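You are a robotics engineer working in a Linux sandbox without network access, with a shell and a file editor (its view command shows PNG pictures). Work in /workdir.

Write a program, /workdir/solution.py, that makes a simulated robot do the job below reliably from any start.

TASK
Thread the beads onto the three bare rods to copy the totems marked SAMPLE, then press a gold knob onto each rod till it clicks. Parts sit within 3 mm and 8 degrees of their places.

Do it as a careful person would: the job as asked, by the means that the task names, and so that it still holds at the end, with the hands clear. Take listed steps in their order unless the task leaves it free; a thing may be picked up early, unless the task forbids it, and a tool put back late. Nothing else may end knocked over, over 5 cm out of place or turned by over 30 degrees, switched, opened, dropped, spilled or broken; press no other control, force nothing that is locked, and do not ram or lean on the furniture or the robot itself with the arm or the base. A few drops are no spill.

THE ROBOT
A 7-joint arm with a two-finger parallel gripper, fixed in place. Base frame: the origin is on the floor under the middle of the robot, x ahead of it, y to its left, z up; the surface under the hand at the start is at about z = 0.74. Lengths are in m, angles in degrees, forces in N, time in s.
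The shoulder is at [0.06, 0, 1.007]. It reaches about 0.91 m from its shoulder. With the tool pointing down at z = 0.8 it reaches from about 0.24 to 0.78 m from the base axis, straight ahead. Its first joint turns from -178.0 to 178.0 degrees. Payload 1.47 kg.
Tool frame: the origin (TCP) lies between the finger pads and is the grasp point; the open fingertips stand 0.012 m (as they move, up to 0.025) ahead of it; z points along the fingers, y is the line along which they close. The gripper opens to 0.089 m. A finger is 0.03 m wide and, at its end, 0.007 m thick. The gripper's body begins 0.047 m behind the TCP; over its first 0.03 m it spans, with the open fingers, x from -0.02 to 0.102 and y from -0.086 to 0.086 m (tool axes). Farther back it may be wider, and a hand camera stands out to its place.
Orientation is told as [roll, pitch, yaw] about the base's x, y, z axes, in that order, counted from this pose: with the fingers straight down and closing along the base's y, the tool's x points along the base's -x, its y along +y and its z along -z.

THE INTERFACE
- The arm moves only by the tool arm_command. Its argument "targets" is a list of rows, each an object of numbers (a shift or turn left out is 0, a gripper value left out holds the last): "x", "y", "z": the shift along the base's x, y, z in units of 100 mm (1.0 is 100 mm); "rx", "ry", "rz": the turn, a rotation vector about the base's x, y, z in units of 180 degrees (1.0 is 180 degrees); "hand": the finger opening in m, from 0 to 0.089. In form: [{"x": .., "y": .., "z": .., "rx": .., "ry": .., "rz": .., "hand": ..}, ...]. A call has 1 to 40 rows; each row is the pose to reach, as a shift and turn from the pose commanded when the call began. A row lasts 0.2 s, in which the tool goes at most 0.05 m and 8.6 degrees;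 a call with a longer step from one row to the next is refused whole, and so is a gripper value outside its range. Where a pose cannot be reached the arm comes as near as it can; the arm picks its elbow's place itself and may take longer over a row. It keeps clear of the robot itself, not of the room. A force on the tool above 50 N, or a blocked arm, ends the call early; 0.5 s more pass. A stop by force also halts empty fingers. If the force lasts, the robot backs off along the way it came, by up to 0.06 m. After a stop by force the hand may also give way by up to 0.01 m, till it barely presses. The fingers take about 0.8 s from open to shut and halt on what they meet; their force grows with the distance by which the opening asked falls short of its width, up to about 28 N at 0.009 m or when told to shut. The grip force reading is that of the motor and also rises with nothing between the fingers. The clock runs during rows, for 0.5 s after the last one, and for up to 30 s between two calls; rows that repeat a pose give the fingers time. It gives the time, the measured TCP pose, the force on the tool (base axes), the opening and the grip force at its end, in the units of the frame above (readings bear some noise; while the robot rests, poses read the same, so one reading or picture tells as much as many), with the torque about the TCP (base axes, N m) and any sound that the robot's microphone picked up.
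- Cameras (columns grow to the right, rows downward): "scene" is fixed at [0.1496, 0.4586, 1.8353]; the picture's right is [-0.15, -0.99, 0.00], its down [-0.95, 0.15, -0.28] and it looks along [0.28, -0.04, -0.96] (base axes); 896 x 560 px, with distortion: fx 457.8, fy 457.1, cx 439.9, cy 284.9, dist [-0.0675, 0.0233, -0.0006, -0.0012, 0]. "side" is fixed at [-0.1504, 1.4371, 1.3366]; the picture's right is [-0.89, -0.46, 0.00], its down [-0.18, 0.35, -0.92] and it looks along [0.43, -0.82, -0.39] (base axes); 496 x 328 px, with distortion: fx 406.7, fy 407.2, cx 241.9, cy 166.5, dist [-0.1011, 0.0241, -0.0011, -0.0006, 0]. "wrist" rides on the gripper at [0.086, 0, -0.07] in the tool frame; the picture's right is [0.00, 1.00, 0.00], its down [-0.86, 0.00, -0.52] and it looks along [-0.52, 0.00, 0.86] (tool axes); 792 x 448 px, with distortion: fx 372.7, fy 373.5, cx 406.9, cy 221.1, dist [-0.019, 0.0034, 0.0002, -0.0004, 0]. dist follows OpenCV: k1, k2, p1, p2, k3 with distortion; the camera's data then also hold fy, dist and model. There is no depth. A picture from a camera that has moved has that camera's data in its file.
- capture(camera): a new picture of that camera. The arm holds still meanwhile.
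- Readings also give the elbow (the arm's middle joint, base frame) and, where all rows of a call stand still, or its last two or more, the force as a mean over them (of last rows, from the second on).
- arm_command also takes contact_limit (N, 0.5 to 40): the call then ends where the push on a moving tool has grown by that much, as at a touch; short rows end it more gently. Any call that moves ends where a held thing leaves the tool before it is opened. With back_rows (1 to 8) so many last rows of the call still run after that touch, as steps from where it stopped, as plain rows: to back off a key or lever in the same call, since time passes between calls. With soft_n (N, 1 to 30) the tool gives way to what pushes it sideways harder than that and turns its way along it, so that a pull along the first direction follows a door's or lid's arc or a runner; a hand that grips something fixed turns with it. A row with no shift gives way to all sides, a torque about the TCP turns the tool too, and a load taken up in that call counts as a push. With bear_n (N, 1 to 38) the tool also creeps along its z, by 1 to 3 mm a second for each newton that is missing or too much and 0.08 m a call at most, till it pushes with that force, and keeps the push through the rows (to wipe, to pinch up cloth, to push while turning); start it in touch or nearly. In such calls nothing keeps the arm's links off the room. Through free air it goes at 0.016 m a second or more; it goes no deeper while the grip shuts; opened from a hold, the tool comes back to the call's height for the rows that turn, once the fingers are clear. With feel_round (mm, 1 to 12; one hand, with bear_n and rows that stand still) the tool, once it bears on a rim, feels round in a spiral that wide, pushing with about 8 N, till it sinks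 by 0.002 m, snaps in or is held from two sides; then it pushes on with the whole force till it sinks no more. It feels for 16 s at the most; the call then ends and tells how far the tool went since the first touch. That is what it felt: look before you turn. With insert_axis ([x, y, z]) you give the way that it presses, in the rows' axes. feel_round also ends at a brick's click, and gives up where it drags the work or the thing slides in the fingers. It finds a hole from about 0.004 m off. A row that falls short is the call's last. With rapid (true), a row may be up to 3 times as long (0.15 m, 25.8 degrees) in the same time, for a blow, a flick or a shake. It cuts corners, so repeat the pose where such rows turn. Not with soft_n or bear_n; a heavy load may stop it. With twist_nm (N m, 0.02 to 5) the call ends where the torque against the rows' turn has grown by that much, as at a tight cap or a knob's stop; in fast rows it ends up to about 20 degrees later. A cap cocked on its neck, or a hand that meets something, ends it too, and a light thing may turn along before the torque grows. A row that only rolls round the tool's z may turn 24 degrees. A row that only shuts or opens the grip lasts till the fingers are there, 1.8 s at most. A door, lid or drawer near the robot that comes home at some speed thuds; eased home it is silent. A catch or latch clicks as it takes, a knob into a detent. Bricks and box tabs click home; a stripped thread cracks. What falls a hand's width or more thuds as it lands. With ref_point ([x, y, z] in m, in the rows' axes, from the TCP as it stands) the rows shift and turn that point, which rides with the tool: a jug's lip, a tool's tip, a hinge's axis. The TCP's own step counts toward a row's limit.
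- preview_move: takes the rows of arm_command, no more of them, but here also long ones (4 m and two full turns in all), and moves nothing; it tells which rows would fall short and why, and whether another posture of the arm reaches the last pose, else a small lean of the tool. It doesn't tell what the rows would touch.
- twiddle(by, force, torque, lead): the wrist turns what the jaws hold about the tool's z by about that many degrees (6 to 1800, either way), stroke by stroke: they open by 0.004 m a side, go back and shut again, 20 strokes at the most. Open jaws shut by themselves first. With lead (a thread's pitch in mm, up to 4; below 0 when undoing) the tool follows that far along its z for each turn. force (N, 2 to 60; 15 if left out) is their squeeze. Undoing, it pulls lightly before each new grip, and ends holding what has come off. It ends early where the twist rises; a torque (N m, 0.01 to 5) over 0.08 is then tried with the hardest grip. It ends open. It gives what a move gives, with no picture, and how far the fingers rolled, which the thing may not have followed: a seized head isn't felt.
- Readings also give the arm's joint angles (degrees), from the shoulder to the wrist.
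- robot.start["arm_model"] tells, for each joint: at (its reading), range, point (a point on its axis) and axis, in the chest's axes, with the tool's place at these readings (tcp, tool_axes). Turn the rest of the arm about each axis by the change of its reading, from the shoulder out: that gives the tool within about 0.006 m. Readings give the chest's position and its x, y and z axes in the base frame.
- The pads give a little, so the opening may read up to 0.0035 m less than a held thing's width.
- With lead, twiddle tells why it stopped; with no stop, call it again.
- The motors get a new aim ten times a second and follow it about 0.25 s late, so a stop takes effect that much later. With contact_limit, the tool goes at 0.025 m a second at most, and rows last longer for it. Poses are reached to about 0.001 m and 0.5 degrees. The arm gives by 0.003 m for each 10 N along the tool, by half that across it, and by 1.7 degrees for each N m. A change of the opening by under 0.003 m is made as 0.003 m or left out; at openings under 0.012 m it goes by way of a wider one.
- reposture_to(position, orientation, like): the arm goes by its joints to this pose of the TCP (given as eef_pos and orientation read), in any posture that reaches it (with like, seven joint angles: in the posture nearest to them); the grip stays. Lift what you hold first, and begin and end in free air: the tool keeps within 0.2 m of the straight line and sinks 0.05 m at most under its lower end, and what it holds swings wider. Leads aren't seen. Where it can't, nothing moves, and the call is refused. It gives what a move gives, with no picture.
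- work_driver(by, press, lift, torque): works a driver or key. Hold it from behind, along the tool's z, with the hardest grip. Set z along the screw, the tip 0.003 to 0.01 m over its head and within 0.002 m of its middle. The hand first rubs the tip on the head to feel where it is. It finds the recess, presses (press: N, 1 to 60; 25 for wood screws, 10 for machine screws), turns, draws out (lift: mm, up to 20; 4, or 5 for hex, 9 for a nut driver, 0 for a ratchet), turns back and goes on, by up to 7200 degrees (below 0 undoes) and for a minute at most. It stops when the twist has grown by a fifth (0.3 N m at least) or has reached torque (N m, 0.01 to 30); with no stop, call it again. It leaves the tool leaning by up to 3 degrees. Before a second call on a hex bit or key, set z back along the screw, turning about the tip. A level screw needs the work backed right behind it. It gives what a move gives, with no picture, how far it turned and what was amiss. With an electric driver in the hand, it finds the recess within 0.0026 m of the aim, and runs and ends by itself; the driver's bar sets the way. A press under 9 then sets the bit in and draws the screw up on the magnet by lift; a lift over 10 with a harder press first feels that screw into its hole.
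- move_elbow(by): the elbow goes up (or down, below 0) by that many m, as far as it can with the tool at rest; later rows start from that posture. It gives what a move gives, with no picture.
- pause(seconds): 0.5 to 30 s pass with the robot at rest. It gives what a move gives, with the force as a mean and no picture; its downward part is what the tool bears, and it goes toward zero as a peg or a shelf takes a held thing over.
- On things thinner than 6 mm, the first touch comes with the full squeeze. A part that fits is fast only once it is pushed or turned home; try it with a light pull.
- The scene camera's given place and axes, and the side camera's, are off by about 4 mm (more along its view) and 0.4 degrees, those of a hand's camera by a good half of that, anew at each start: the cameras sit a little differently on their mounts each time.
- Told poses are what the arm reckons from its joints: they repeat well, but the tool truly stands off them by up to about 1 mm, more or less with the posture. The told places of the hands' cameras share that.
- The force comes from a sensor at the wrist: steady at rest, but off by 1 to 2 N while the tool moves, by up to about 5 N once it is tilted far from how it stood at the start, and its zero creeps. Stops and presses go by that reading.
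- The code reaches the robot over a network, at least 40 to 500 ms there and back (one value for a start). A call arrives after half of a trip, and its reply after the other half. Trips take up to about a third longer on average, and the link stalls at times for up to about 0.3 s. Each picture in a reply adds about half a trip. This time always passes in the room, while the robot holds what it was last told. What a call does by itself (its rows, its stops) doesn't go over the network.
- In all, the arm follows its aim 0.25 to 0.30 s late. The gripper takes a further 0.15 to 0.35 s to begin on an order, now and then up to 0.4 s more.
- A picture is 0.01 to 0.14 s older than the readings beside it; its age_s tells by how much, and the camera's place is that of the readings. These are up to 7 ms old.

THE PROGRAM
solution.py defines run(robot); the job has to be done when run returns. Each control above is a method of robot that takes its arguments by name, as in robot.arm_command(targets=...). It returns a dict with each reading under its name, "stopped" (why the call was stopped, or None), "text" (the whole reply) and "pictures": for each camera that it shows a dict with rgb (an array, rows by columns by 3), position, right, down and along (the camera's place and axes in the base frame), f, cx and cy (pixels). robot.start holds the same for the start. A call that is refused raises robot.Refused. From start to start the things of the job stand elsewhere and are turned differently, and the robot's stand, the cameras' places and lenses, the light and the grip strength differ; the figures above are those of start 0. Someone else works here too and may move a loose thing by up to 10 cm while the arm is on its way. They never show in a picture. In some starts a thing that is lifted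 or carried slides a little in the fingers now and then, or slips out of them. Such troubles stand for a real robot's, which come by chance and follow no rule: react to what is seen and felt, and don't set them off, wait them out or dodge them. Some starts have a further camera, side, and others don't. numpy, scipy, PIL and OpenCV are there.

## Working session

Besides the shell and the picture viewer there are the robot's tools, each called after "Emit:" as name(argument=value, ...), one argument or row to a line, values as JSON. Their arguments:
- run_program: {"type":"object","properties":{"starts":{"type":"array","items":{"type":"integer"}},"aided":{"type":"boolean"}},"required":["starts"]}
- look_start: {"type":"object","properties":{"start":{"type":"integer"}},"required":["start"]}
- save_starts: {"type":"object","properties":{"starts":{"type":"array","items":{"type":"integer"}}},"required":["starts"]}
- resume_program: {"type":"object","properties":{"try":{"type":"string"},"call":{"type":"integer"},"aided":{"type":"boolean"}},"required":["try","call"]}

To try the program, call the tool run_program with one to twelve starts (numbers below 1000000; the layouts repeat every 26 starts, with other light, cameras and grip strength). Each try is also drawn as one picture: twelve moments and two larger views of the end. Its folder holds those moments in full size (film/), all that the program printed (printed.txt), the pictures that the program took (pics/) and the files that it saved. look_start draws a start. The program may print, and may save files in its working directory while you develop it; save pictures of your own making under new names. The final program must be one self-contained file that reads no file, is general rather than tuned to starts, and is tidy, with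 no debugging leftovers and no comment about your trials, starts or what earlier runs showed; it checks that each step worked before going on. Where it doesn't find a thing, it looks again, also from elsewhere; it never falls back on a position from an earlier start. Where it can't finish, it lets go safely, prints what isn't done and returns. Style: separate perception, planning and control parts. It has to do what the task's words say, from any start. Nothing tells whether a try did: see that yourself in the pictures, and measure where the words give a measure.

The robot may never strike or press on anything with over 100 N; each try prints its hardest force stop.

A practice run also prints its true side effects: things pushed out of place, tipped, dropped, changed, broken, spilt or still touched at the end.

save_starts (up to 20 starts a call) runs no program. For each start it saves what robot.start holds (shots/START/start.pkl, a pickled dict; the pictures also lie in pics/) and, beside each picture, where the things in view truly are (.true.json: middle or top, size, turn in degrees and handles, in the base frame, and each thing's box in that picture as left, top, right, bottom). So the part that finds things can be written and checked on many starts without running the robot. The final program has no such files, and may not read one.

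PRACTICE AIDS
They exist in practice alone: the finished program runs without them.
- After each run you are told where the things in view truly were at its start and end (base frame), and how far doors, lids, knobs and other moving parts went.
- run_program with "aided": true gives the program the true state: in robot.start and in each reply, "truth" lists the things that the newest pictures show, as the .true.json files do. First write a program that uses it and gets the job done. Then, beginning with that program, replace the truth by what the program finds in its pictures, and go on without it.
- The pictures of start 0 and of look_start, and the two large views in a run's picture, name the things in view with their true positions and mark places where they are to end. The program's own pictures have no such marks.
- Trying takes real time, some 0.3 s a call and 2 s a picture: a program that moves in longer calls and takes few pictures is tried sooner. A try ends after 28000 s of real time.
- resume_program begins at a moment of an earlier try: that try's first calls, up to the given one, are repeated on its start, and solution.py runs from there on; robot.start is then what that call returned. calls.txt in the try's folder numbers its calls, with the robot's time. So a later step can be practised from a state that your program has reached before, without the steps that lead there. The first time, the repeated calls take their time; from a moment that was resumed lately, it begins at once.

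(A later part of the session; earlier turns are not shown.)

```bash
cd /workdir && cat src/22_finding.py src/24_sample.py src/26_scene.py
```

```text
# ======================================================================================
# Perception: finding the table, the plates and the loose parts
# ======================================================================================

CELL = 0.005
GRID = np.dstack(np.meshgrid(np.arange(-0.7, 1.3, CELL), np.arange(-1.2, 1.2, CELL), indexing="ij"))


def grid_at(z):
    return np.dstack([GRID, np.full(GRID.shape[:2], z)])


def table_colour(views, spot):
    """The colour of the table round a spot on it."""
    points = grid_at(TABLE_Z)[np.linalg.norm(GRID - spot[:2], axis=2) < 0.2]
    colours = []
    for view in views:
        pixels = view.project(points)
        at = np.rint(pixels[view.inside(pixels) & ~view.lookup(view.hidden, pixels)]).astype(int)
        colours.append(cv2.blur(np.float32(view.rgb), (3, 3))[at[:, 1], at[:, 0]])
    colours = np.concatenate(colours) + 1
    ratios = colours / colours.sum(axis=1, keepdims=True)
    odd = np.linalg.norm(ratios - np.median(ratios, axis=0), axis=1)
    return colours[odd < np.median(odd)].mean(axis=0)


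def best_match(evidence, pattern, extent, allowed=True, step=4):
    """Where a pattern(along, across) fits a map best: its score, place and heading."""
    offsets = np.dstack(np.meshgrid(*[np.arange(-int(extent / CELL), int(extent / CELL) + 1) * CELL] * 2, indexing="ij"))
    best = (-np.inf, None, None)
    for heading in range(0, 180, step):
        kernel = np.float32(pattern(offsets @ level(heading)[:2], offsets @ level(heading + 90)[:2]))
        scores = np.where(allowed, cv2.filter2D(np.float32(evidence), -1, kernel, borderType=cv2.BORDER_CONSTANT), -np.inf)
        cell = np.unravel_index(scores.argmax(), scores.shape)
        best = max(best, (scores[cell], GRID[cell], float(heading)), key=lambda match: match[0])
    return best


def find_table(views, colour):
    """The rectangle that has the table's hue inside and other hues round it."""
    def pattern(along, across):
        out = np.maximum(np.abs(along) - TABLE_HALF[0], np.abs(across) - TABLE_HALF[1])
        return np.select([out < -0.06, out < 0, out < 0.06], [0.3, 1.0, -1.0])

    alike = seen = 0
    for view in views:
        shade = np.log((cv2.GaussianBlur(np.float32(view.rgb), (0, 0), 2.0) + 1) / colour)
        likeness = np.exp(-((shade[..., 0] + shade[..., 2] - 2 * shade[..., 1]) / 0.07) ** 2
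                          - ((shade[..., 0] - shade[..., 2]) / 0.18) ** 2 - (shade[..., 1] / 0.6) ** 2)
        pixels = view.project(grid_at(TABLE_Z))
        alike += view.lookup((likeness - 0.3) * ~view.hidden, pixels)
        seen += view.lookup(~view.hidden, pixels)
    _, place, heading = best_match(alike / np.maximum(seen, 1), pattern, 0.8, step=3)
    centre = np.r_[place, TABLE_Z]
    return Table(centre, heading if sind(heading - azimuth(centre)) < 0 else heading - 180)


def find_base(views, table):
    """The grey plate that lies on the table, or None."""
    def pattern(along, across):
        out = np.maximum(np.abs(along) - PLATE_HALF[0], np.abs(across) - PLATE_HALF[1])
        face, ring = out < 0, (out > 0) & (out < 0.025)
        return (face / face.sum() - ring / ring.sum()) / 2

    maps = np.array([view.labels_at(grid_at(PLATE_TOP)) for view in views])
    evidence = ((maps == GREY).sum(axis=0) - (maps == TABLE).sum(axis=0)) / np.maximum((maps != UNSEEN).sum(axis=0), 1)
    score, place, heading = best_match(evidence, pattern, 0.165, table.margin(grid_at(TABLE_Z)) > 0.02)
    if score < 0.4:
        return None
    base = Plate(np.r_[place, PLATE_TOP], heading)
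    fit_to_edges([(view, base) for view in views], {base: SLIDING_AND_TURNING}, (8, 4, 2))
    return base


def find_sample(views, table):
    """The row of three coloured columns, headed from left to right as the robot sees it, or None."""
    def pattern(along, across):
        spots = sum(np.hypot(along - k * ROD_SPACING, across) < 0.011 for k in (-1, 0, 1))
        return spots / spots.sum()

    allowed = table.margin(grid_at(TABLE_Z)) > -0.02
    painted = seen = 0
    for z in SAMPLE_TOP + np.arange(0.005, 0.12, 0.01):
        labels = np.array([view.labels_at(grid_at(z)[allowed]) for view in views])
        painted, seen = painted + (labels >= WHITE).sum(axis=0), seen + (labels != UNSEEN).sum(axis=0)
    evidence = np.zeros(allowed.shape)
    evidence[allowed] = painted / np.maximum(seen, 10)
    score, place, heading = best_match(evidence, pattern, 0.1, allowed)
    if score < 0.55:
        return None
    centre = np.r_[place, SAMPLE_TOP]
    return Plate(centre, heading if sind(heading - azimuth(centre)) < 0 else heading - 180)


def resting(colour, shape, spot, axis):
    """A part with this axis whose lowest point touches the table."""
    part = Part(colour, shape, spot, unit(axis))
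    part.centre = part.centre + UP * (TABLE_Z - part.cloud[:, 2].min())
    return part


def leaning(lean, heading):
    return cosd(lean) * UP + sind(lean) * level(heading)


def colour_blobs(view):
    """The colour and the convex outline of each patch of paint; gold counts as yellow."""
    for colour, label in LABELS.items():
        patch = view.labels == label
        if colour == "yellow":
            patch |= (view.labels == LABELS["orange"]) & (view.brightness < 0.9)
        patch = cv2.morphologyEx(np.uint8(patch), cv2.MORPH_CLOSE, np.ones((3, 3)))
        for contour in cv2.findContours(patch, cv2.RETR_EXTERNAL, cv2.CHAIN_APPROX_SIMPLE)[0]:
            hull = cv2.convexHull(contour)
            if cv2.contourArea(hull) > 60:
                yield colour, hull


def centroid(polygon):
    moments = cv2.moments(np.float32(polygon))
    return np.array([moments["m10"], moments["m01"]]) / moments["m00"]


def best_fit(view, colour, hull, guesses, keep):
    """Of these (shape, axis) guesses, the part that suits a patch best, after its misfit."""
    middle, area, fits = centroid(hull), cv2.contourArea(hull), []
    for shape, axis in guesses:
        part = resting(colour, shape, view.on_level(middle, TABLE_Z + 0.012), axis)
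        pixels = view.outline(part.cloud)[1]
        part.centre = part.centre + view.on_level(middle, part.centre[2]) - view.on_level(centroid(pixels), part.centre[2])
        if 0.45 < area / cv2.contourArea(np.float32(pixels)) < 1.3:
            fits.append((misfit(view, part), part))
    fits = [part for _, part in sorted(fits, key=lambda fit: fit[0])[:keep]]
    for part in fits:
        freedom = SLIDING if abs(part.axis[2]) > 0.999 else SLIDING_AND_TURNING
        if part.shape is BALL and freedom is not SLIDING:
            freedom = np.c_[freedom, motions(np.r_[0, 0, 0, 0.2 * unit(np.cross(UP, part.axis))])]
        fit_to_edges([(view, part)], {part: freedom}, (max(4, round(0.004 * view.scale(part.centre))), 4, 2))
    return min(((misfit(view, part), part) for part in fits), key=lambda fit: fit[0], default=(2.0, None))


STANDING = [(shape, UP) for shape in BEAD_SHAPES]
LYING_KNOB = [(KNOB, leaning(90 + KNOB_DROOP, heading)) for heading in range(0, 360, 15)]
FALLEN = ([(shape, level(heading)) for shape in (BARREL, DIAMOND, DISC) for heading in range(0, 180, 15)]
          + [(BALL, leaning(lean, heading)) for lean in (45, 65, 85) for heading in range(0, 360, 15)]
          + [(BELL, -UP)])


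def detect_parts(view, table):
    """The loose parts that a picture shows whole, each with its misfit."""
    found = []
    for colour, hull in colour_blobs(view):
        patch = cv2.fillConvexPoly(np.zeros(view.labels.shape, np.uint8), hull, 1) > 0
        rim = view.labels[grown(patch, 4) & ~patch]
        cut = not view.inside(hull[:, 0], border=2).all() or np.mean(rim == UNSEEN) > 0.1
        glare = colour == "white" and np.mean(rim > WHITE) > 0.2
        if cut or glare or table.margin(view.on_level(centroid(hull), TABLE_Z + 0.012)) < 0:
            continue
        fits = [best_fit(view, colour, hull, STANDING, 5)]
        if colour == "yellow":  # a knob's highlights outshine its outline, so it is fitted to the plain patch
            fits.append(best_fit(view.showing(patch), "gold", hull, LYING_KNOB + [(KNOB, UP)], 3))
        if min(fit[0] for fit in fits) > 0.6:
            error, part = best_fit(view, colour, hull, FALLEN, 5)
            fits.append((error + 0.2, part))
        error, part = min(fits, key=lambda fit: fit[0])
        if error < 0.85:
            found.append((part, error))
    return found


# ======================================================================================
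# Perception: reading the sample
# ======================================================================================

STOREY, STOREYS = 0.004, 45  # each bead is a whole number of storeys high


def storeys(shape):
    return round(shape.height / STOREY)


def centre_on_paint(sample, views):
    """Moves the sample till its rods run down the middle of the painted columns in the pictures."""
    insides = [cv2.distanceTransform(cv2.morphologyEx(np.uint8(view.labels > WHITE), cv2.MORPH_CLOSE, np.ones((7, 7))), cv2.DIST_L2, 5)
               for view in views]
    rods = np.array([[(index - 1) * ROD_SPACING, 0, z] for index in range(3) for z in np.arange(0.005, 0.15, 0.003)])
    for step in (0.004, 0.001):
        shifts = np.array([[x, y, 0] for x in range(-5, 6) for y in range(-5, 6)]) * step
        headings = sample.heading + np.arange(-5, 6) * step * 700
        points = np.array([replace(sample, heading=heading).place(rods) for heading in headings])[:, None] + shifts[:, None]
        scores = sum(view.lookup(inside, view.project(points)).sum(axis=2) for view, inside in zip(views, insides))
        turn, shift = np.unravel_index(scores.argmax(), scores.shape)
        sample.centre, sample.heading = sample.centre + shifts[shift], headings[turn]


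def totem_evidence(view, foot):
    """For each shape and storey, how well a part there suits the picture.

    Gives its pixels in a cut-out, the support for its flanks by edges, and the cut-out's labels.
    """
    frame = view.project(box_corners((-0.03, -0.03, 0.0), (0.03, 0.03, STOREYS * STOREY + KNOB.height)) + foot)
    low, high = np.clip([frame.min(axis=0), frame.max(axis=0)], 0, view.size).astype(int)
    labels = view.labels[low[1]:high[1], low[0]:high[0]]
    upward = unit(view.project(foot + UP * 0.1) - view.project(foot))
    masks, support = {}, {}
    for shape in (*BEAD_SHAPES, KNOB):
        for storey in range(STOREYS + 1):
            _, pixels, normals = view.outline(shape.cloud + foot + UP * storey * STOREY, step=1.5)
            masks[shape, storey] = cv2.fillConvexPoly(np.zeros(np.maximum(labels.shape, 1), np.uint8), np.int32(pixels - low + 0.5), 1) > 0
            flank = (np.abs(normals @ upward) < 0.8) & view.inside(pixels, border=3) & ~view.lookup(view.hidden, pixels)
            offsets = view.edge_offsets(pixels[flank], normals[flank], 3) if flank.any() else np.zeros(0)
            support[shape, storey] = np.sum(1.2 - np.fmin(np.abs(offsets), 2.4))
    return masks, support, labels


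def read_totem(views, foot, on_hand):
    """The beads of one totem from the bottom up: the stack, ending in a knob, that best explains the pictures.

    Paint counts for its own colour and against all others. White is too like the wall for that, so
    it rests on the edges alone. Kinds that aren't `on_hand` need a little more evidence.
    """
    evidence = [totem_evidence(view, foot) for view in views]

    def merits(shape, storey, above):
        counts, edges = np.zeros(LABEL_COUNT), 0.0
        for masks, support, labels in evidence:
            visible = masks[shape, storey] & ~masks[above, storey + storeys(shape)] if above else masks[shape, storey]
            counts += np.bincount(labels[visible[:labels.shape[0], :labels.shape[1]]], minlength=LABEL_COUNT)
            edges += 3 * support[shape, storey]
        paint, seen = counts[WHITE + 1:].sum(), counts[UNSEEN + 1:].sum()
        if shape is KNOB:
            return {"gold": 2 * (counts[LABELS["yellow"]] + counts[LABELS["orange"]]) - seen}
        scores = {colour: 2 * counts[LABELS[colour]] - seen for colour in PAINTS} | {"white": -paint}
        return {colour: score + edges - len(views) * (40 + 60 * ((colour, shape) not in on_hand)) for colour, score in scores.items()}

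    best = {}  # for a shape at a storey, the best stack from there up and its score
    for storey in range(STOREYS, -1, -1):
        best[KNOB, storey] = (merits(KNOB, storey, None)["gold"], [])
        for shape in BEAD_SHAPES:
            options = [(score + best[above, storey + storeys(shape)][0], [(colour, shape)] + best[above, storey + storeys(shape)][1])
                       for above in (*BEAD_SHAPES, KNOB) if (above, storey + storeys(shape)) in best
                       for colour, score in merits(shape, storey, above).items()]
            if options:
                best[shape, storey] = max(options, key=lambda option: option[0])
    return max((best[shape, 0] for shape in BEAD_SHAPES), key=lambda option: option[0])[1]


def read_sample(sample, fronts, others, on_hand):
    """Reads the three totems, and corrects the sample's place by their outlines, till the reading stays the same."""
    centre_on_paint(sample, fronts + others)
    for _ in range(4):
        stacks = [read_totem(fronts, sample.rod(index), on_hand) for index in range(3)]
        if stacks == sample.stacks:
            return True
        sample.stacks = stacks
        fit_to_edges([(view, sample) for view in fronts + others], {sample: SLIDING_AND_TURNING}, (8, 5, 3, 2))
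    return False


# ======================================================================================
# Perception: what is known of the scene
# ======================================================================================

SAMPLE_HEIGHT = 0.19  # of the tallest totem that the sample's stand could carry


def paint_share(view, part):
    """The share of a part's pixels that has its colour."""
    own = {"gold": [LABELS["yellow"], LABELS["orange"]], "white": [WHITE, GREY]}.get(part.colour) or [LABELS[part.colour]]
    return view.shares(part.cloud)[own].sum()


def refitted(view, part):
    """A part fitted to the edges about its place, or None if they don't bear it out."""
    new = copy.copy(part)
    reach = max(4, round(0.004 * view.scale(part.centre)))
    fit_to_edges([(view, new)], {new: SLIDING / 4 if part.upright else SLIDING_AND_TURNING / 4}, (reach, 4, 2, 2))
    return new if misfit(view, new) < 0.8 else None


def shows(view, part):
    return paint_share(view, part) > 0.45 or refitted(view, part) is not None


def fit_held(view, grip):
    """Where a part truly sits in the fingers, starting from where it is thought to; also gives the misfit."""
    x, y, z = view.tool_axes.T
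    fits = []
    for slide, reaches in ((0.002, (8, 4, 3, 2)), (0.008, (30, 20, 12, 6, 4, 3, 2))):
        part = grip.carried_to(view.tcp, view.tool_axes)
        freedom = motions(slide * x, 0.0005 * y, slide * z, np.r_[0, 0, 0, 20 * slide * y],
                          np.r_[0, 0, 0, 0.01 * np.cross(y, part.axis)])
        fit_to_edges([(view, part)], {part: freedom}, reaches)
        fits.append((misfit(view, part) + 10 * slide, part))
    error, part = min(fits, key=lambda fit: fit[0])
    return part.held_by(view.tcp, view.tool_axes), error


class Scene:
    """The table and the things on it, as the pictures have shown them so far."""

    def __init__(self):
        self.mount = np.zeros(6)
        self.light = self.table = self.base = self.sample = None
        self.doubts = {}  # for each loose part, how unsure its place and kind are

    @property
    def parts(self):
        return list(self.doubts)

    def find_fixtures(self, views, spot):
        """Finds the table, the base and the sample; tells whether all were seen."""
        self.light = table_colour(views, spot)
        for view in views:
            view.label_colours(self.light)
        self.table = find_table(views, self.light)
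        self.base, self.sample = find_base(views, self.table), find_sample(views, self.table)
        if self.sample:
            centre_on_paint(self.sample, views)
        return bool(self.base and self.sample)

    def loose_part_of(self, view):
        """A view without the sample and the threaded beads."""
        stand = box_corners(np.r_[-SAMPLE_HALF, TABLE_Z - SAMPLE_TOP], np.r_[SAMPLE_HALF, 0])
        totems = box_corners((-0.12, -0.035, 0), (0.12, 0.035, SAMPLE_HEIGHT))
        clouds = [self.sample.place(stand), self.sample.place(totems)]
        clouds += [part.cloud for index in range(3) for part in self.base.parts(index)]
        return view.without([cloud for cloud in clouds if view.depth(cloud).max() > 0.05])

    def note_parts(self, view):
        """Adds the loose parts that a view shows, and forgets those whose places it shows bare."""
        view = self.loose_part_of(view)
        for part in self.parts:
            if view.shares(part.cloud)[TABLE] > 0.65 and not refitted(view, part):
                del self.doubts[part]
        for part, error in detect_parts(view, self.table):
            doubt = error + 250 / view.scale(part.centre)
            rivals = [old for old in self.doubts if np.linalg.norm(old.centre - part.centre) < 0.024]
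            if all(doubt < self.doubts[old] + 0.15 or paint_share(view, old) < 0.3 for old in rivals):
                for old in rivals:
                    del self.doubts[old]
                self.doubts[part] = doubt

    def update(self, view):
        """Takes in a new view. Tells whether the base is still known."""
        known = view.shares(self.base.corners)[TABLE] < 0.2 or self.follow_base(view)
        self.note_parts(view)
        return known

    def confirm(self, view, part):
        """A part as a view from close by shows it, or None if it isn't about there."""
        for old in self.parts:
            if old.kind == part.kind and np.linalg.norm(old.centre - part.centre) < 0.012:
                new = refitted(view, old)
                if new:
                    self.doubts[new] = self.doubts.pop(old)
                return new
        return None

    def calibrate(self, views):
        """Corrects the camera's seat, so that all views agree on where the beads and the base are."""
        beads = [part for part in self.parts if part.shape is not KNOB and part.upright]
        views = [self.loose_part_of(view) for view in views]
        sightings = [(view, part) for view in views for part in beads if paint_share(view, part) > 0.55]
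        freedom = {part: SLIDING for part in beads} | {self.base: SLIDING_AND_TURNING}
        fit_to_edges(sightings + [(view, self.base) for view in views], freedom, (8, 5, 3, 2, 2), self.mount)

    def follow_base(self, *views):
        """Fits the base to new views, also where it has been moved; tells whether it fits."""
        for guess in (self.base, None):
            guess = guess or find_base(views, self.table)
            if guess:
                heading = self.base.heading + wrap(2 * (guess.heading - self.base.heading)) / 2
                plate = replace(self.base, centre=guess.centre, heading=heading)
                fit_to_edges([(view, plate) for view in views], {plate: SLIDING_AND_TURNING / 4}, (6, 4, 3, 3))
                log("base", (plate.centre - self.base.centre)[:2] * 1000, min(misfit(view, plate) for view in views))
                if min(misfit(view, plate) for view in views) < 1.0:
                    self.base = plate
                    return True
        return False
```

```bash
cd /workdir && cat src/30_planning.py src/32_grasps.py src/40_control.py
```

```text
# ======================================================================================
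# Planning: reach, clearance and routes
# ======================================================================================

UPPER_ARM, UPPER_ARM_KINK = 0.2977, 10.16
FOREARM, FOREARM_KINK = 0.3512, 12.75
FLANGE_TO_TCP, WRIST_OFFSET = 0.247, 0.076
LINK_RADIUS = 0.08


@dataclass
class Posture:
    """The arm with its elbow up."""
    elbow: np.ndarray
    wrist: np.ndarray
    stretch: float  # from the shoulder to the wrist
    wrist_roll: float
    wrist_bend: float
    hand_roll: float

    @property
    def feasible(self):
        return (0.17 < self.stretch < 0.638 and abs(self.wrist_roll) < 125 and 14 < self.wrist_bend < 150
                and abs(self.hand_roll) < 165)

    @property
    def joint_angles(self):
        outward = level(azimuth(self.wrist))
        upper, fore = (np.degrees(np.arctan2(link @ outward, link[2])) for link in (self.elbow - SHOULDER, self.wrist - self.elbow))
        upper, fore = upper - UPPER_ARM_KINK, fore % 360 + FOREARM_KINK
        return [float(a) for a in (azimuth(self.wrist), upper, 0, fore - upper, self.wrist_roll, self.wrist_bend, self.hand_roll)]


def posture_for(pose):
    x, _, z = pose.axes.T
    wrist = flange = pose.p - FLANGE_TO_TCP * z
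    for _ in range(8):
        stretch = np.linalg.norm(wrist - SHOULDER)
        outward, left = unit(wrist - SHOULDER), level(azimuth(wrist) + 90)
        along = min((stretch ** 2 + UPPER_ARM ** 2 - FOREARM ** 2) / (2 * stretch), UPPER_ARM)
        elbow = SHOULDER + along * outward + np.sqrt(max(UPPER_ARM ** 2 - along ** 2, 0)) * np.cross(outward, left)
        forearm = turned(left * np.radians(FOREARM_KINK)) @ unit(wrist - elbow)
        ahead = unit(forearm - (forearm @ z) * z + 1e-9)
        wrist = (wrist + 3 * (flange - WRIST_OFFSET * ahead)) / 4
    hinge = np.cross(ahead, z)
    wrist_roll = np.degrees(np.arctan2(np.cross(left, hinge) @ forearm, left @ hinge))
    hand_roll = np.degrees(np.arctan2(np.cross(ahead, x) @ z, ahead @ x))
    return Posture(elbow, wrist, stretch, wrist_roll, angle_between(forearm, z), wrap(hand_roll + pose.turn) - pose.turn)


def column(centre, r, low, high):
    """Points on an upright cylinder."""
    heights = np.linspace(low, high, int((high - low) / 0.01) + 2)
    return np.concatenate([circle(r, z, max(6, int(r * 600))) for z in heights]) + at_height(centre, 0)


def slab(plate, half, low, high):
    """Points on the sides and the top of a block that lies along a plate."""
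    xs, ys = (np.linspace(-h, h, int(h / 0.006) + 1) for h in half)
    top = np.array([[x, y, 0.0] for x in xs for y in ys])
    rim = top[(np.abs(top[:, :2]) > half - 1e-6).any(axis=1)]
    layers = [top + UP * high] + [rim + UP * z for z in np.arange(low, high, 0.015)]
    return plate.place(np.concatenate(layers) - UP * plate.centre[2])


@dataclass(eq=False)
class Room:
    """What the arm must keep clear of: points on the things, the table and the wall."""
    points: np.ndarray
    table: Table

    def clearance(self, pose, opening):
        """The least gap, up to 0.05 m, that the hand and the forearm leave."""
        axes, boxes, posture = pose.axes, hand_boxes(opening), posture_for(pose)
        corners = np.array([box_corners(*box) for box in boxes]) @ axes.T + pose.p
        gaps = [0.05, corners[-4:, :, 2].min() - TABLE_Z, self.table.from_wall(corners).min(),
                posture.wrist[2] - LINK_RADIUS - TABLE_Z]
        near = np.all((self.points > corners.min(axis=(0, 1)) - 0.05) & (self.points < corners.max(axis=(0, 1)) + 0.05), axis=1)
        local = ((self.points[near] - pose.p) @ axes)[:, None]
        out = np.maximum(boxes[:, 0] - local, local - boxes[:, 1])
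        gaps.append(np.min(np.linalg.norm(np.maximum(out, 0), axis=2) + np.minimum(out.max(axis=2), 0), initial=1.0))
        link = posture.elbow - posture.wrist
        share = np.clip((self.points - posture.wrist) @ link / (link @ link), 0, 1)[:, None]
        gaps.append(np.min(np.linalg.norm(self.points - posture.wrist - share * link, axis=1), initial=1.0) - LINK_RADIUS)
        return min(gaps)


def camera_pose(position, looking, tilt, twist=0.0):
    """The tool pose that puts the camera at a place, with the fingers toward `looking` and below its view."""
    pose = Pose.headed(position, looking + 180 + twist, tilt)
    return pose.moved_to(position - pose.axes @ CAMERA_SEAT)


def survey_poses(heading, side, shift=0.0):
    """A near and a far sweep that together show the table round this heading."""
    near = [(0.40, 1.10, 25, side * a) for a in (45, 0, -45)]
    far = [(0.56, 1.14, 50, side * a) for a in (-51, -17, 17, 51)]
    return [Pose(around_shoulder(r, np.clip(heading + a + shift, -112, 112), z), 0, tilt) for r, z, tilt, a in near + far]


def calibration_poses(spot, side):
    """Views of one spot from all round."""
    spot = around_shoulder(np.clip(radius(spot), 0.40, 0.52), azimuth(spot), 1.0)
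    return [Pose(spot + UP * lift, side * turn, tilt)
            for turn, tilt, lift in ((-135, 0, 0.0), (-45, 10, 0.04), (45, 0, -0.02), (135, -15, 0.03))]


def sample_poses(sample, room):
    """Level views of the sample's front, the squarest first."""
    poses = []
    for aslant in (0, 15, -15, 30, -30, 42, -42):
        looking = sample.heading + 90 + aslant
        for twist in (0, 15, -15):
            pose = camera_pose(at_height(sample.centre, 1.02) - 0.29 * level(looking), looking, -52, twist)
            if abs(pose.turn) < 150 and posture_for(pose).feasible and room.clearance(pose, 0.0) > 0.025:
                poses.append(pose)
                break
    return poses


def room_of(scene, but=None, rod=None):
    """The room as the scene has it, without one loose part or one of the rods."""
    points = [slab(scene.sample, SAMPLE_HALF, TABLE_Z, SAMPLE_TOP), slab(scene.base, PLATE_HALF, TABLE_Z, PLATE_TOP)]
    points += [part.cloud[::4] for part in scene.parts if part is not but]
    for index in range(3):
        points.append(column(scene.sample.rod(index), 0.03, SAMPLE_TOP, SAMPLE_TOP + SAMPLE_HEIGHT))
        if index != rod:
            height = PLATE_TOP + (scene.base.rod_lengths[index] or SAMPLE_HEIGHT)
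            points.append(column(scene.base.rod(index), ROD_RADIUS, PLATE_TOP, height))
            points += [part.cloud[::4] + UP * 0.003 for part in scene.base.parts(index)]
    return Room(np.concatenate(points), scene.table)


TRAVEL_HEIGHTS = (0.99, 1.04, 1.09, 1.14)
TABLE_GAP = 0.0015  # under the fingertips when they grip
SIDE_GAP = 0.007  # between an open finger and the part
LOOK_BACK = 0.065  # from where a part gets its last look
TURNS = np.arange(-135, 136, 15)


def cheapest(options, judge):
    """Of (effort, option) pairs, the option with the least effort plus penalty; None if all are ruled out."""
    best, least = None, np.inf
    for effort, option in sorted(options, key=lambda pair: pair[0]):
        if effort >= least:
            break
        cost = effort + judge(option)
        if cost < least:
            best, least = option, cost
    return best


def hazard(room, poses, opening):
    """A penalty for poses that come close to something; infinite if one touches or is out of reach."""
    if not all(posture_for(pose).feasible for pose in poses):
        return np.inf
    gap = min(room.clearance(pose, opening) for pose in poses)
    return np.inf if gap < 0.002 else 3 * max(1 - gap / 0.016, 0) ** 2


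def effort_of(pose, start):
    return abs(pose.turn) / 200 + abs(pose.turn - start.turn) / 300 + max(abs(pose.turn) - 110, 0) / 50


def raised(pose, z):
    """The pose at a travel height, drawn in as far as the reach demands."""
    for r in np.arange(max(radius(pose.p), 0.26), 0.26, -0.02):
        high = replace(pose, p=around_shoulder(r, azimuth(pose.p), max(z, pose.p[2])))
        if posture_for(high).stretch < 0.625:
            return high
    return replace(pose, p=around_shoulder(0.26, azimuth(pose.p), max(z, pose.p[2])))


def way_between(a, b, step=0.025):
    length, angle = a.span(b)
    return [a.blend(b, share) for share in np.linspace(0, 1, int(max(length / step, angle / 10)) + 2)[1:]]


def plan_route(room, start, goal, opening):
    """Poses that lead from one pose up, over all things and down to another."""
    def judge(route):
        poses = [pose for a, b in zip(route, route[1:]) for pose in way_between(a, b, 0.04)]
        if not all(posture_for(pose).feasible for pose in poses[:-1]):
            return np.inf
        gap = min(room.clearance(pose, opening) for pose in poses)
        return np.inf if gap < 0.005 else 10 * max(1 - gap / 0.035, 0) ** 2

    options = []
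    for z in TRAVEL_HEIGHTS:
        first, last = raised(start, z), raised(goal, z)
        middle = first.blend(last, 0.5)
        plain = [raised(Pose(around_shoulder(np.clip(radius(pose.p), 0.36, 0.52), azimuth(pose.p), pose.p[2]), pose.turn), z)
                 for pose in (first, middle, last)]
        options += [(10 * z + extra, [first, *via, last])
                    for extra, via in ((0, []), (0.7, plain[1:2]), (1.4, plain[::2]))]
    route = cheapest(options, judge)
    if not route:
        raise Trouble("no free way leads there")
    return route + [goal]


def opening_for(shape):
    return 2 * (shape.radius + SIDE_GAP)


def grasp_pose(part, heading, tilt):
    """The pose that has a part's waist between the pads, with their lowest corner just over the table."""
    room = part.centre[2] - TABLE_Z - TABLE_GAP + 0.0005
    from_side = min(0.0152, 3 * room / (cosd(tilt) + 3 * abs(sind(tilt))))
    from_tip = (room - from_side * abs(sind(tilt))) / cosd(tilt)
    waist = np.array([np.sign(tilt) * (from_side - 0.0152), 0, fingertip(2 * part.shape.radius) - from_tip])
    pose = Pose.headed(part.centre, heading, tilt)
    return pose.shifted(UP * 0.0005 - pose.axes @ waist)


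def backed_off(pose, by):
    """A pose on the line along which a grasp is approached and left."""
    return pose.shifted(by * unit(UP - pose.axes[:, 2]))


def grasp_hazard(room, grasp, opening):
    """The penalty for a grasp with its approach."""
    near = backed_off(grasp, LOOK_BACK)
    penalty = hazard(room, [grasp, backed_off(grasp, 0.015), backed_off(grasp, 0.04), near], opening)
    return penalty if penalty == np.inf else penalty + hazard(room, way_between(near, raised(near, TRAVEL_HEIGHTS[0])), opening)


def upright_pose(grip, foot, turn):
    """The pose that holds a part upright with its foot at a place."""
    x, y, z = grip.axis
    pose = Pose(foot, turn, np.degrees(np.arctan2(x, -z)), -np.degrees(np.arcsin(y)))
    return pose.shifted(-pose.axes @ grip.foot)


def threading_depth(grip, free_length):
    """How far a held part can go down a rod before the fingers meet the stack or the rod meets the palm."""
    pad = box_corners((-0.0152, 0, -0.01), (0.0152, 0, fingertip(2 * grip.shape.radius)))
    to_stack = free_length - 0.002 + min(((pad - grip.foot) @ grip.axis).min(), 0)
    to_palm = (grip.foot[2] + 0.041) / max(-grip.axis[2], 0.1)
    return float(np.clip(min(to_stack, to_palm), 0.006, SOCKET_DEPTH - 0.002 if grip.shape is KNOB else 0.06))


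def plan_threading(room, grip, tip, depth, start):
    """The best turn of the hand for putting a held part on a rod, with its cost; or None."""
    def judge(turn):
        poses = [upright_pose(grip, tip + UP * height, turn) for height in (-depth, -depth / 2, 0.0, 0.03, 0.06)]
        costs[turn] = effort_of(poses[0], start) + hazard(room, poses, opening_for(grip.shape))
        return costs[turn] - effort_of(poses[0], start)

    costs = {}
    turn = cheapest([(effort_of(Pose(tip, turn), start), turn) for turn in TURNS], judge)
    return None if turn is None else (turn, costs[turn])


@dataclass
class Grasp:
    """A way to grasp a part: the hand's heading, counted from the part's own, and its tilt."""
    aslant: float
    tilt: float

    def pose(self, part):
        own = azimuth(part.centre) if part.upright else heading_of(-part.axis)
        return grasp_pose(part, own + self.aslant, self.tilt)

    def grip(self, part):
        """The part in the tool frame, with its head toward the hand if either end may be the head."""
        pose = self.pose(part)
        grip = part.held_by(pose.p, pose.axes)
        return replace(grip, axis=-grip.axis) if part.shape.reversible and grip.axis[2] > 0 else grip


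def standing_grasps():
    return [(abs(tilt) / 20 + (tilt < 0) / 4, Grasp(turn, tilt))
            for tilt in (0, 10, -10, 15, 20, -18, 25, 30, 35, 42) for turn in TURNS]


def plan_grasp(scene, part, index, start):
    """The best grasp for taking a part to a rod, or None."""
    table_room, rod_room = room_of(scene, but=part), room_of(scene, but=part, rod=index)
    tip, onward = scene.base.tip(index), {}

    def judge(grasp):
        grip = grasp.grip(part)
        lean = round(np.degrees(np.arctan2(grip.axis[0], -grip.axis[2])))
        if lean not in onward:
            depth = threading_depth(grip, scene.base.free_length(index))
            onward[lean] = plan_threading(rod_room, grip, tip, depth, Pose(tip)) if abs(lean) < 75 else None
        if not onward[lean]:
            return np.inf
        return onward[lean][1] + grasp_hazard(table_room, grasp.pose(part), opening_for(part.shape))

    options = standing_grasps() if part.upright else [
        (abs(tilt - 48) / 20, Grasp(aslant, tilt)) for tilt in (54, 48, 42, 36, 30, 20, 10) for aslant in (0, 180)]
    return cheapest([(effort + effort_of(grasp.pose(part), start), grasp) for effort, grasp in options], judge)


def plan_lifting(scene, part, start):
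    """The best grasp for just shifting a part, or None."""
    room = room_of(scene, but=part)
    options = standing_grasps() if part.upright else [
        (abs(tilt) / 20 + abs(aslant) / 8, Grasp(end + aslant, tilt))
        for tilt in (0, 10, -10, 20, -18, 28, 35, 42) for end in (0, 180) for aslant in (0, 15, -15, 30, -30, 45, -45)]
    return cheapest([(effort + effort_of(grasp.pose(part), start), grasp) for effort, grasp in options],
                    lambda grasp: grasp_hazard(room, grasp.pose(part), opening_for(part.shape)))


def plan_put_down(scene, grip, tilt, index, start):
    """A pose that sets a held part down on a free spot from where it can be taken to a rod, or None."""
    room = room_of(scene)
    options = []
    for r in (0.36, 0.42, 0.48, 0.54):
        for heading in azimuth(scene.table.centre) + np.arange(-70, 71, 7):
            spot = around_shoulder(r, heading, TABLE_Z)
            free = min(np.linalg.norm((room.points - spot)[:, :2], axis=1).min(), scene.table.margin(spot), 0.12)
            if free > 0.045:
                effort = 2 * np.linalg.norm(spot - at_height(start.p, TABLE_Z)) + 20 * (0.12 - free)
                options += [(effort + abs(turn - start.turn) / 300, Pose(spot, turn, tilt)) for turn in (-105, -75, 75, 105)]
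    for _, pose in sorted(options, key=lambda option: option[0])[:60]:
        pose = pose.shifted(UP * (TABLE_Z - grip.carried_to(pose.p, pose.axes).cloud[:, 2].min()))
        part = grip.carried_to(pose.p, pose.axes)
        if grasp_hazard(room, pose, opening_for(grip.shape)) < 0.5 and (index is None or plan_grasp(scene, part, index, pose)):
            return pose
    return None


def pressing_pose(top, turn, tilt):
    """The pose that has the middle of the shut fingertips at a place."""
    pose = Pose(top, turn, tilt)
    return pose.shifted(-fingertip(0.0) * pose.axes[:, 2])


def plan_pressing(room, top, start):
    """The most upright (turn, tilt) for pressing down on a place, or None."""
    return cheapest([(tilt / 3 + effort_of(Pose(top, turn), start), (turn, tilt)) for tilt in range(0, 41, 4) for turn in TURNS],
                    lambda option: hazard(room, [pressing_pose(top + UP * z, *option) for z in (-0.012, 0.03)], 0.0))


def giving_way(axes, force):
    """By how much the arm must be told to go into something to push on it with this force."""
    return axes @ (np.array([0.00015, 0.00015, 0.0003]) * (force @ axes))


# ======================================================================================
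# Control
# ======================================================================================

ROW_LENGTH, ROW_ANGLE, MOST_ROWS = 0.045, 8.0, 40


def steps_along(route, step=ROW_LENGTH):
    """The poses, one for each row, that lead along a route with a soft start and stop."""
    poses = []
    for a, b in zip(route, route[1:]):
        length, angle = a.span(b)
        count = int(np.ceil(max(length / step, angle / ROW_ANGLE, 1e-6)))
        shares = (np.arange(count) + 0.5) / count if count > 1 else []
        poses += [a.blend(b, share) for share in shares] + [b]
    return poses


class Arm:
    """Moves the arm and keeps track of the pose that it was last told."""

    def __init__(self, robot):
        self.robot = robot
        self.reading, self.sounds = robot.start, ""
        self.pose = Pose(np.array(robot.start["eef_pos"]), -robot.start["joint angles"][6])
        self._adopt_measured_pose()

    @property
    def position(self):
        return np.array(self.reading["eef_pos"])

    @property
    def axes(self):
        return tool_axes(self.reading)

    @property
    def opening(self):
        return self.reading["gripper_width"]

    @property
    def force(self):
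        return np.array(self.reading["ft_force"])

    def _note(self, reading):
        self.reading = reading
        self.sounds += str(reading.get("heard", ""))

    def _adopt_measured_pose(self):
        self.told_p, self.told_axes = self.position, self.axes
        self.pose = Pose.from_axes(self.told_p, self.told_axes, self.pose.turn)

    def _rows(self, poses, hand=None):
        rows = []
        for pose in poses:
            shift = (pose.p - self.told_p) * 10
            turn = Rotation.from_matrix(pose.axes @ self.told_axes.T).as_rotvec() / np.pi
            rows.append(dict(zip(("x", "y", "z", "rx", "ry", "rz"), map(float, (*shift, *turn)))))
            if hand is not None:
                rows[-1]["hand"] = float(np.clip(hand, 0.0, FULL_OPENING))
        return rows

    def _send(self, poses, hand=None, **options):
        """One call. Tells whether the tool came to its last pose."""
        self._note(self.robot.arm_command(targets=self._rows(poses, hand), **options))
        goal = poses[-1]
        miss = self.position - goal.p
        twist = Rotation.from_matrix(self.axes @ goal.axes.T).as_rotvec()
        arrived = np.linalg.norm(miss) < 0.003 and np.linalg.norm(twist) < np.radians(1.5)
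        if self.reading["stopped"] or not arrived:
            self.pose = goal
            self._adopt_measured_pose()
            return False
        self.pose, self.told_p, self.told_axes = goal, goal.p + 0.2 * miss, turned(0.2 * twist) @ goal.axes
        return True

    def follow(self, route, hand=None, step=ROW_LENGTH):
        """Goes through free air by these poses."""
        poses = steps_along([self.pose] + route, step) + route[-1:]
        for i in range(0, len(poses), MOST_ROWS):
            if not self._send(poses[i:i + MOST_ROWS], hand):
                raise Trouble(self.reading["stopped"] or "the arm fell short of its goal")

    def feel_to(self, goal, limit, step=0.005):
        """Goes slowly to a pose, and tells whether it came there without a touch."""
        return self._send(steps_along([self.pose, goal], step), contact_limit=limit)

    def set_fingers(self, opening):
        self._note(self.robot.arm_command(targets=[{"hand": float(opening)}]))

    def raise_elbow(self):
        """The elbow drifts sideways as the arm swings; this brings it back up."""
        wanted, elbow = posture_for(self.pose).elbow, np.array(self.reading["elbow"])
        if np.linalg.norm(wanted - elbow) > 0.05:
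            self._note(self.robot.move_elbow(by=float(abs(wanted[2] - elbow[2]) + 0.01)))
            log('ELBOW', np.linalg.norm(wanted - elbow), np.linalg.norm(wanted - self.reading['elbow']), self.reading['joint angles'][2])
            self._adopt_measured_pose()

    def reposture(self, pose):
        """Goes to a pose in the plain posture, with the elbow up and the wrist unwound."""
        orientation = Rotation.from_matrix(pose.axes * [-1, 1, -1]).as_euler("xyz", degrees=True)
        self._note(self.robot.reposture_to(position=pose.p.tolist(), orientation=orientation.tolist(),
                                           like=posture_for(pose).joint_angles))
        self.pose = pose
        self._adopt_measured_pose()

    def picture(self):
        return self.robot.capture(camera="wrist")["pictures"]["wrist"]
```

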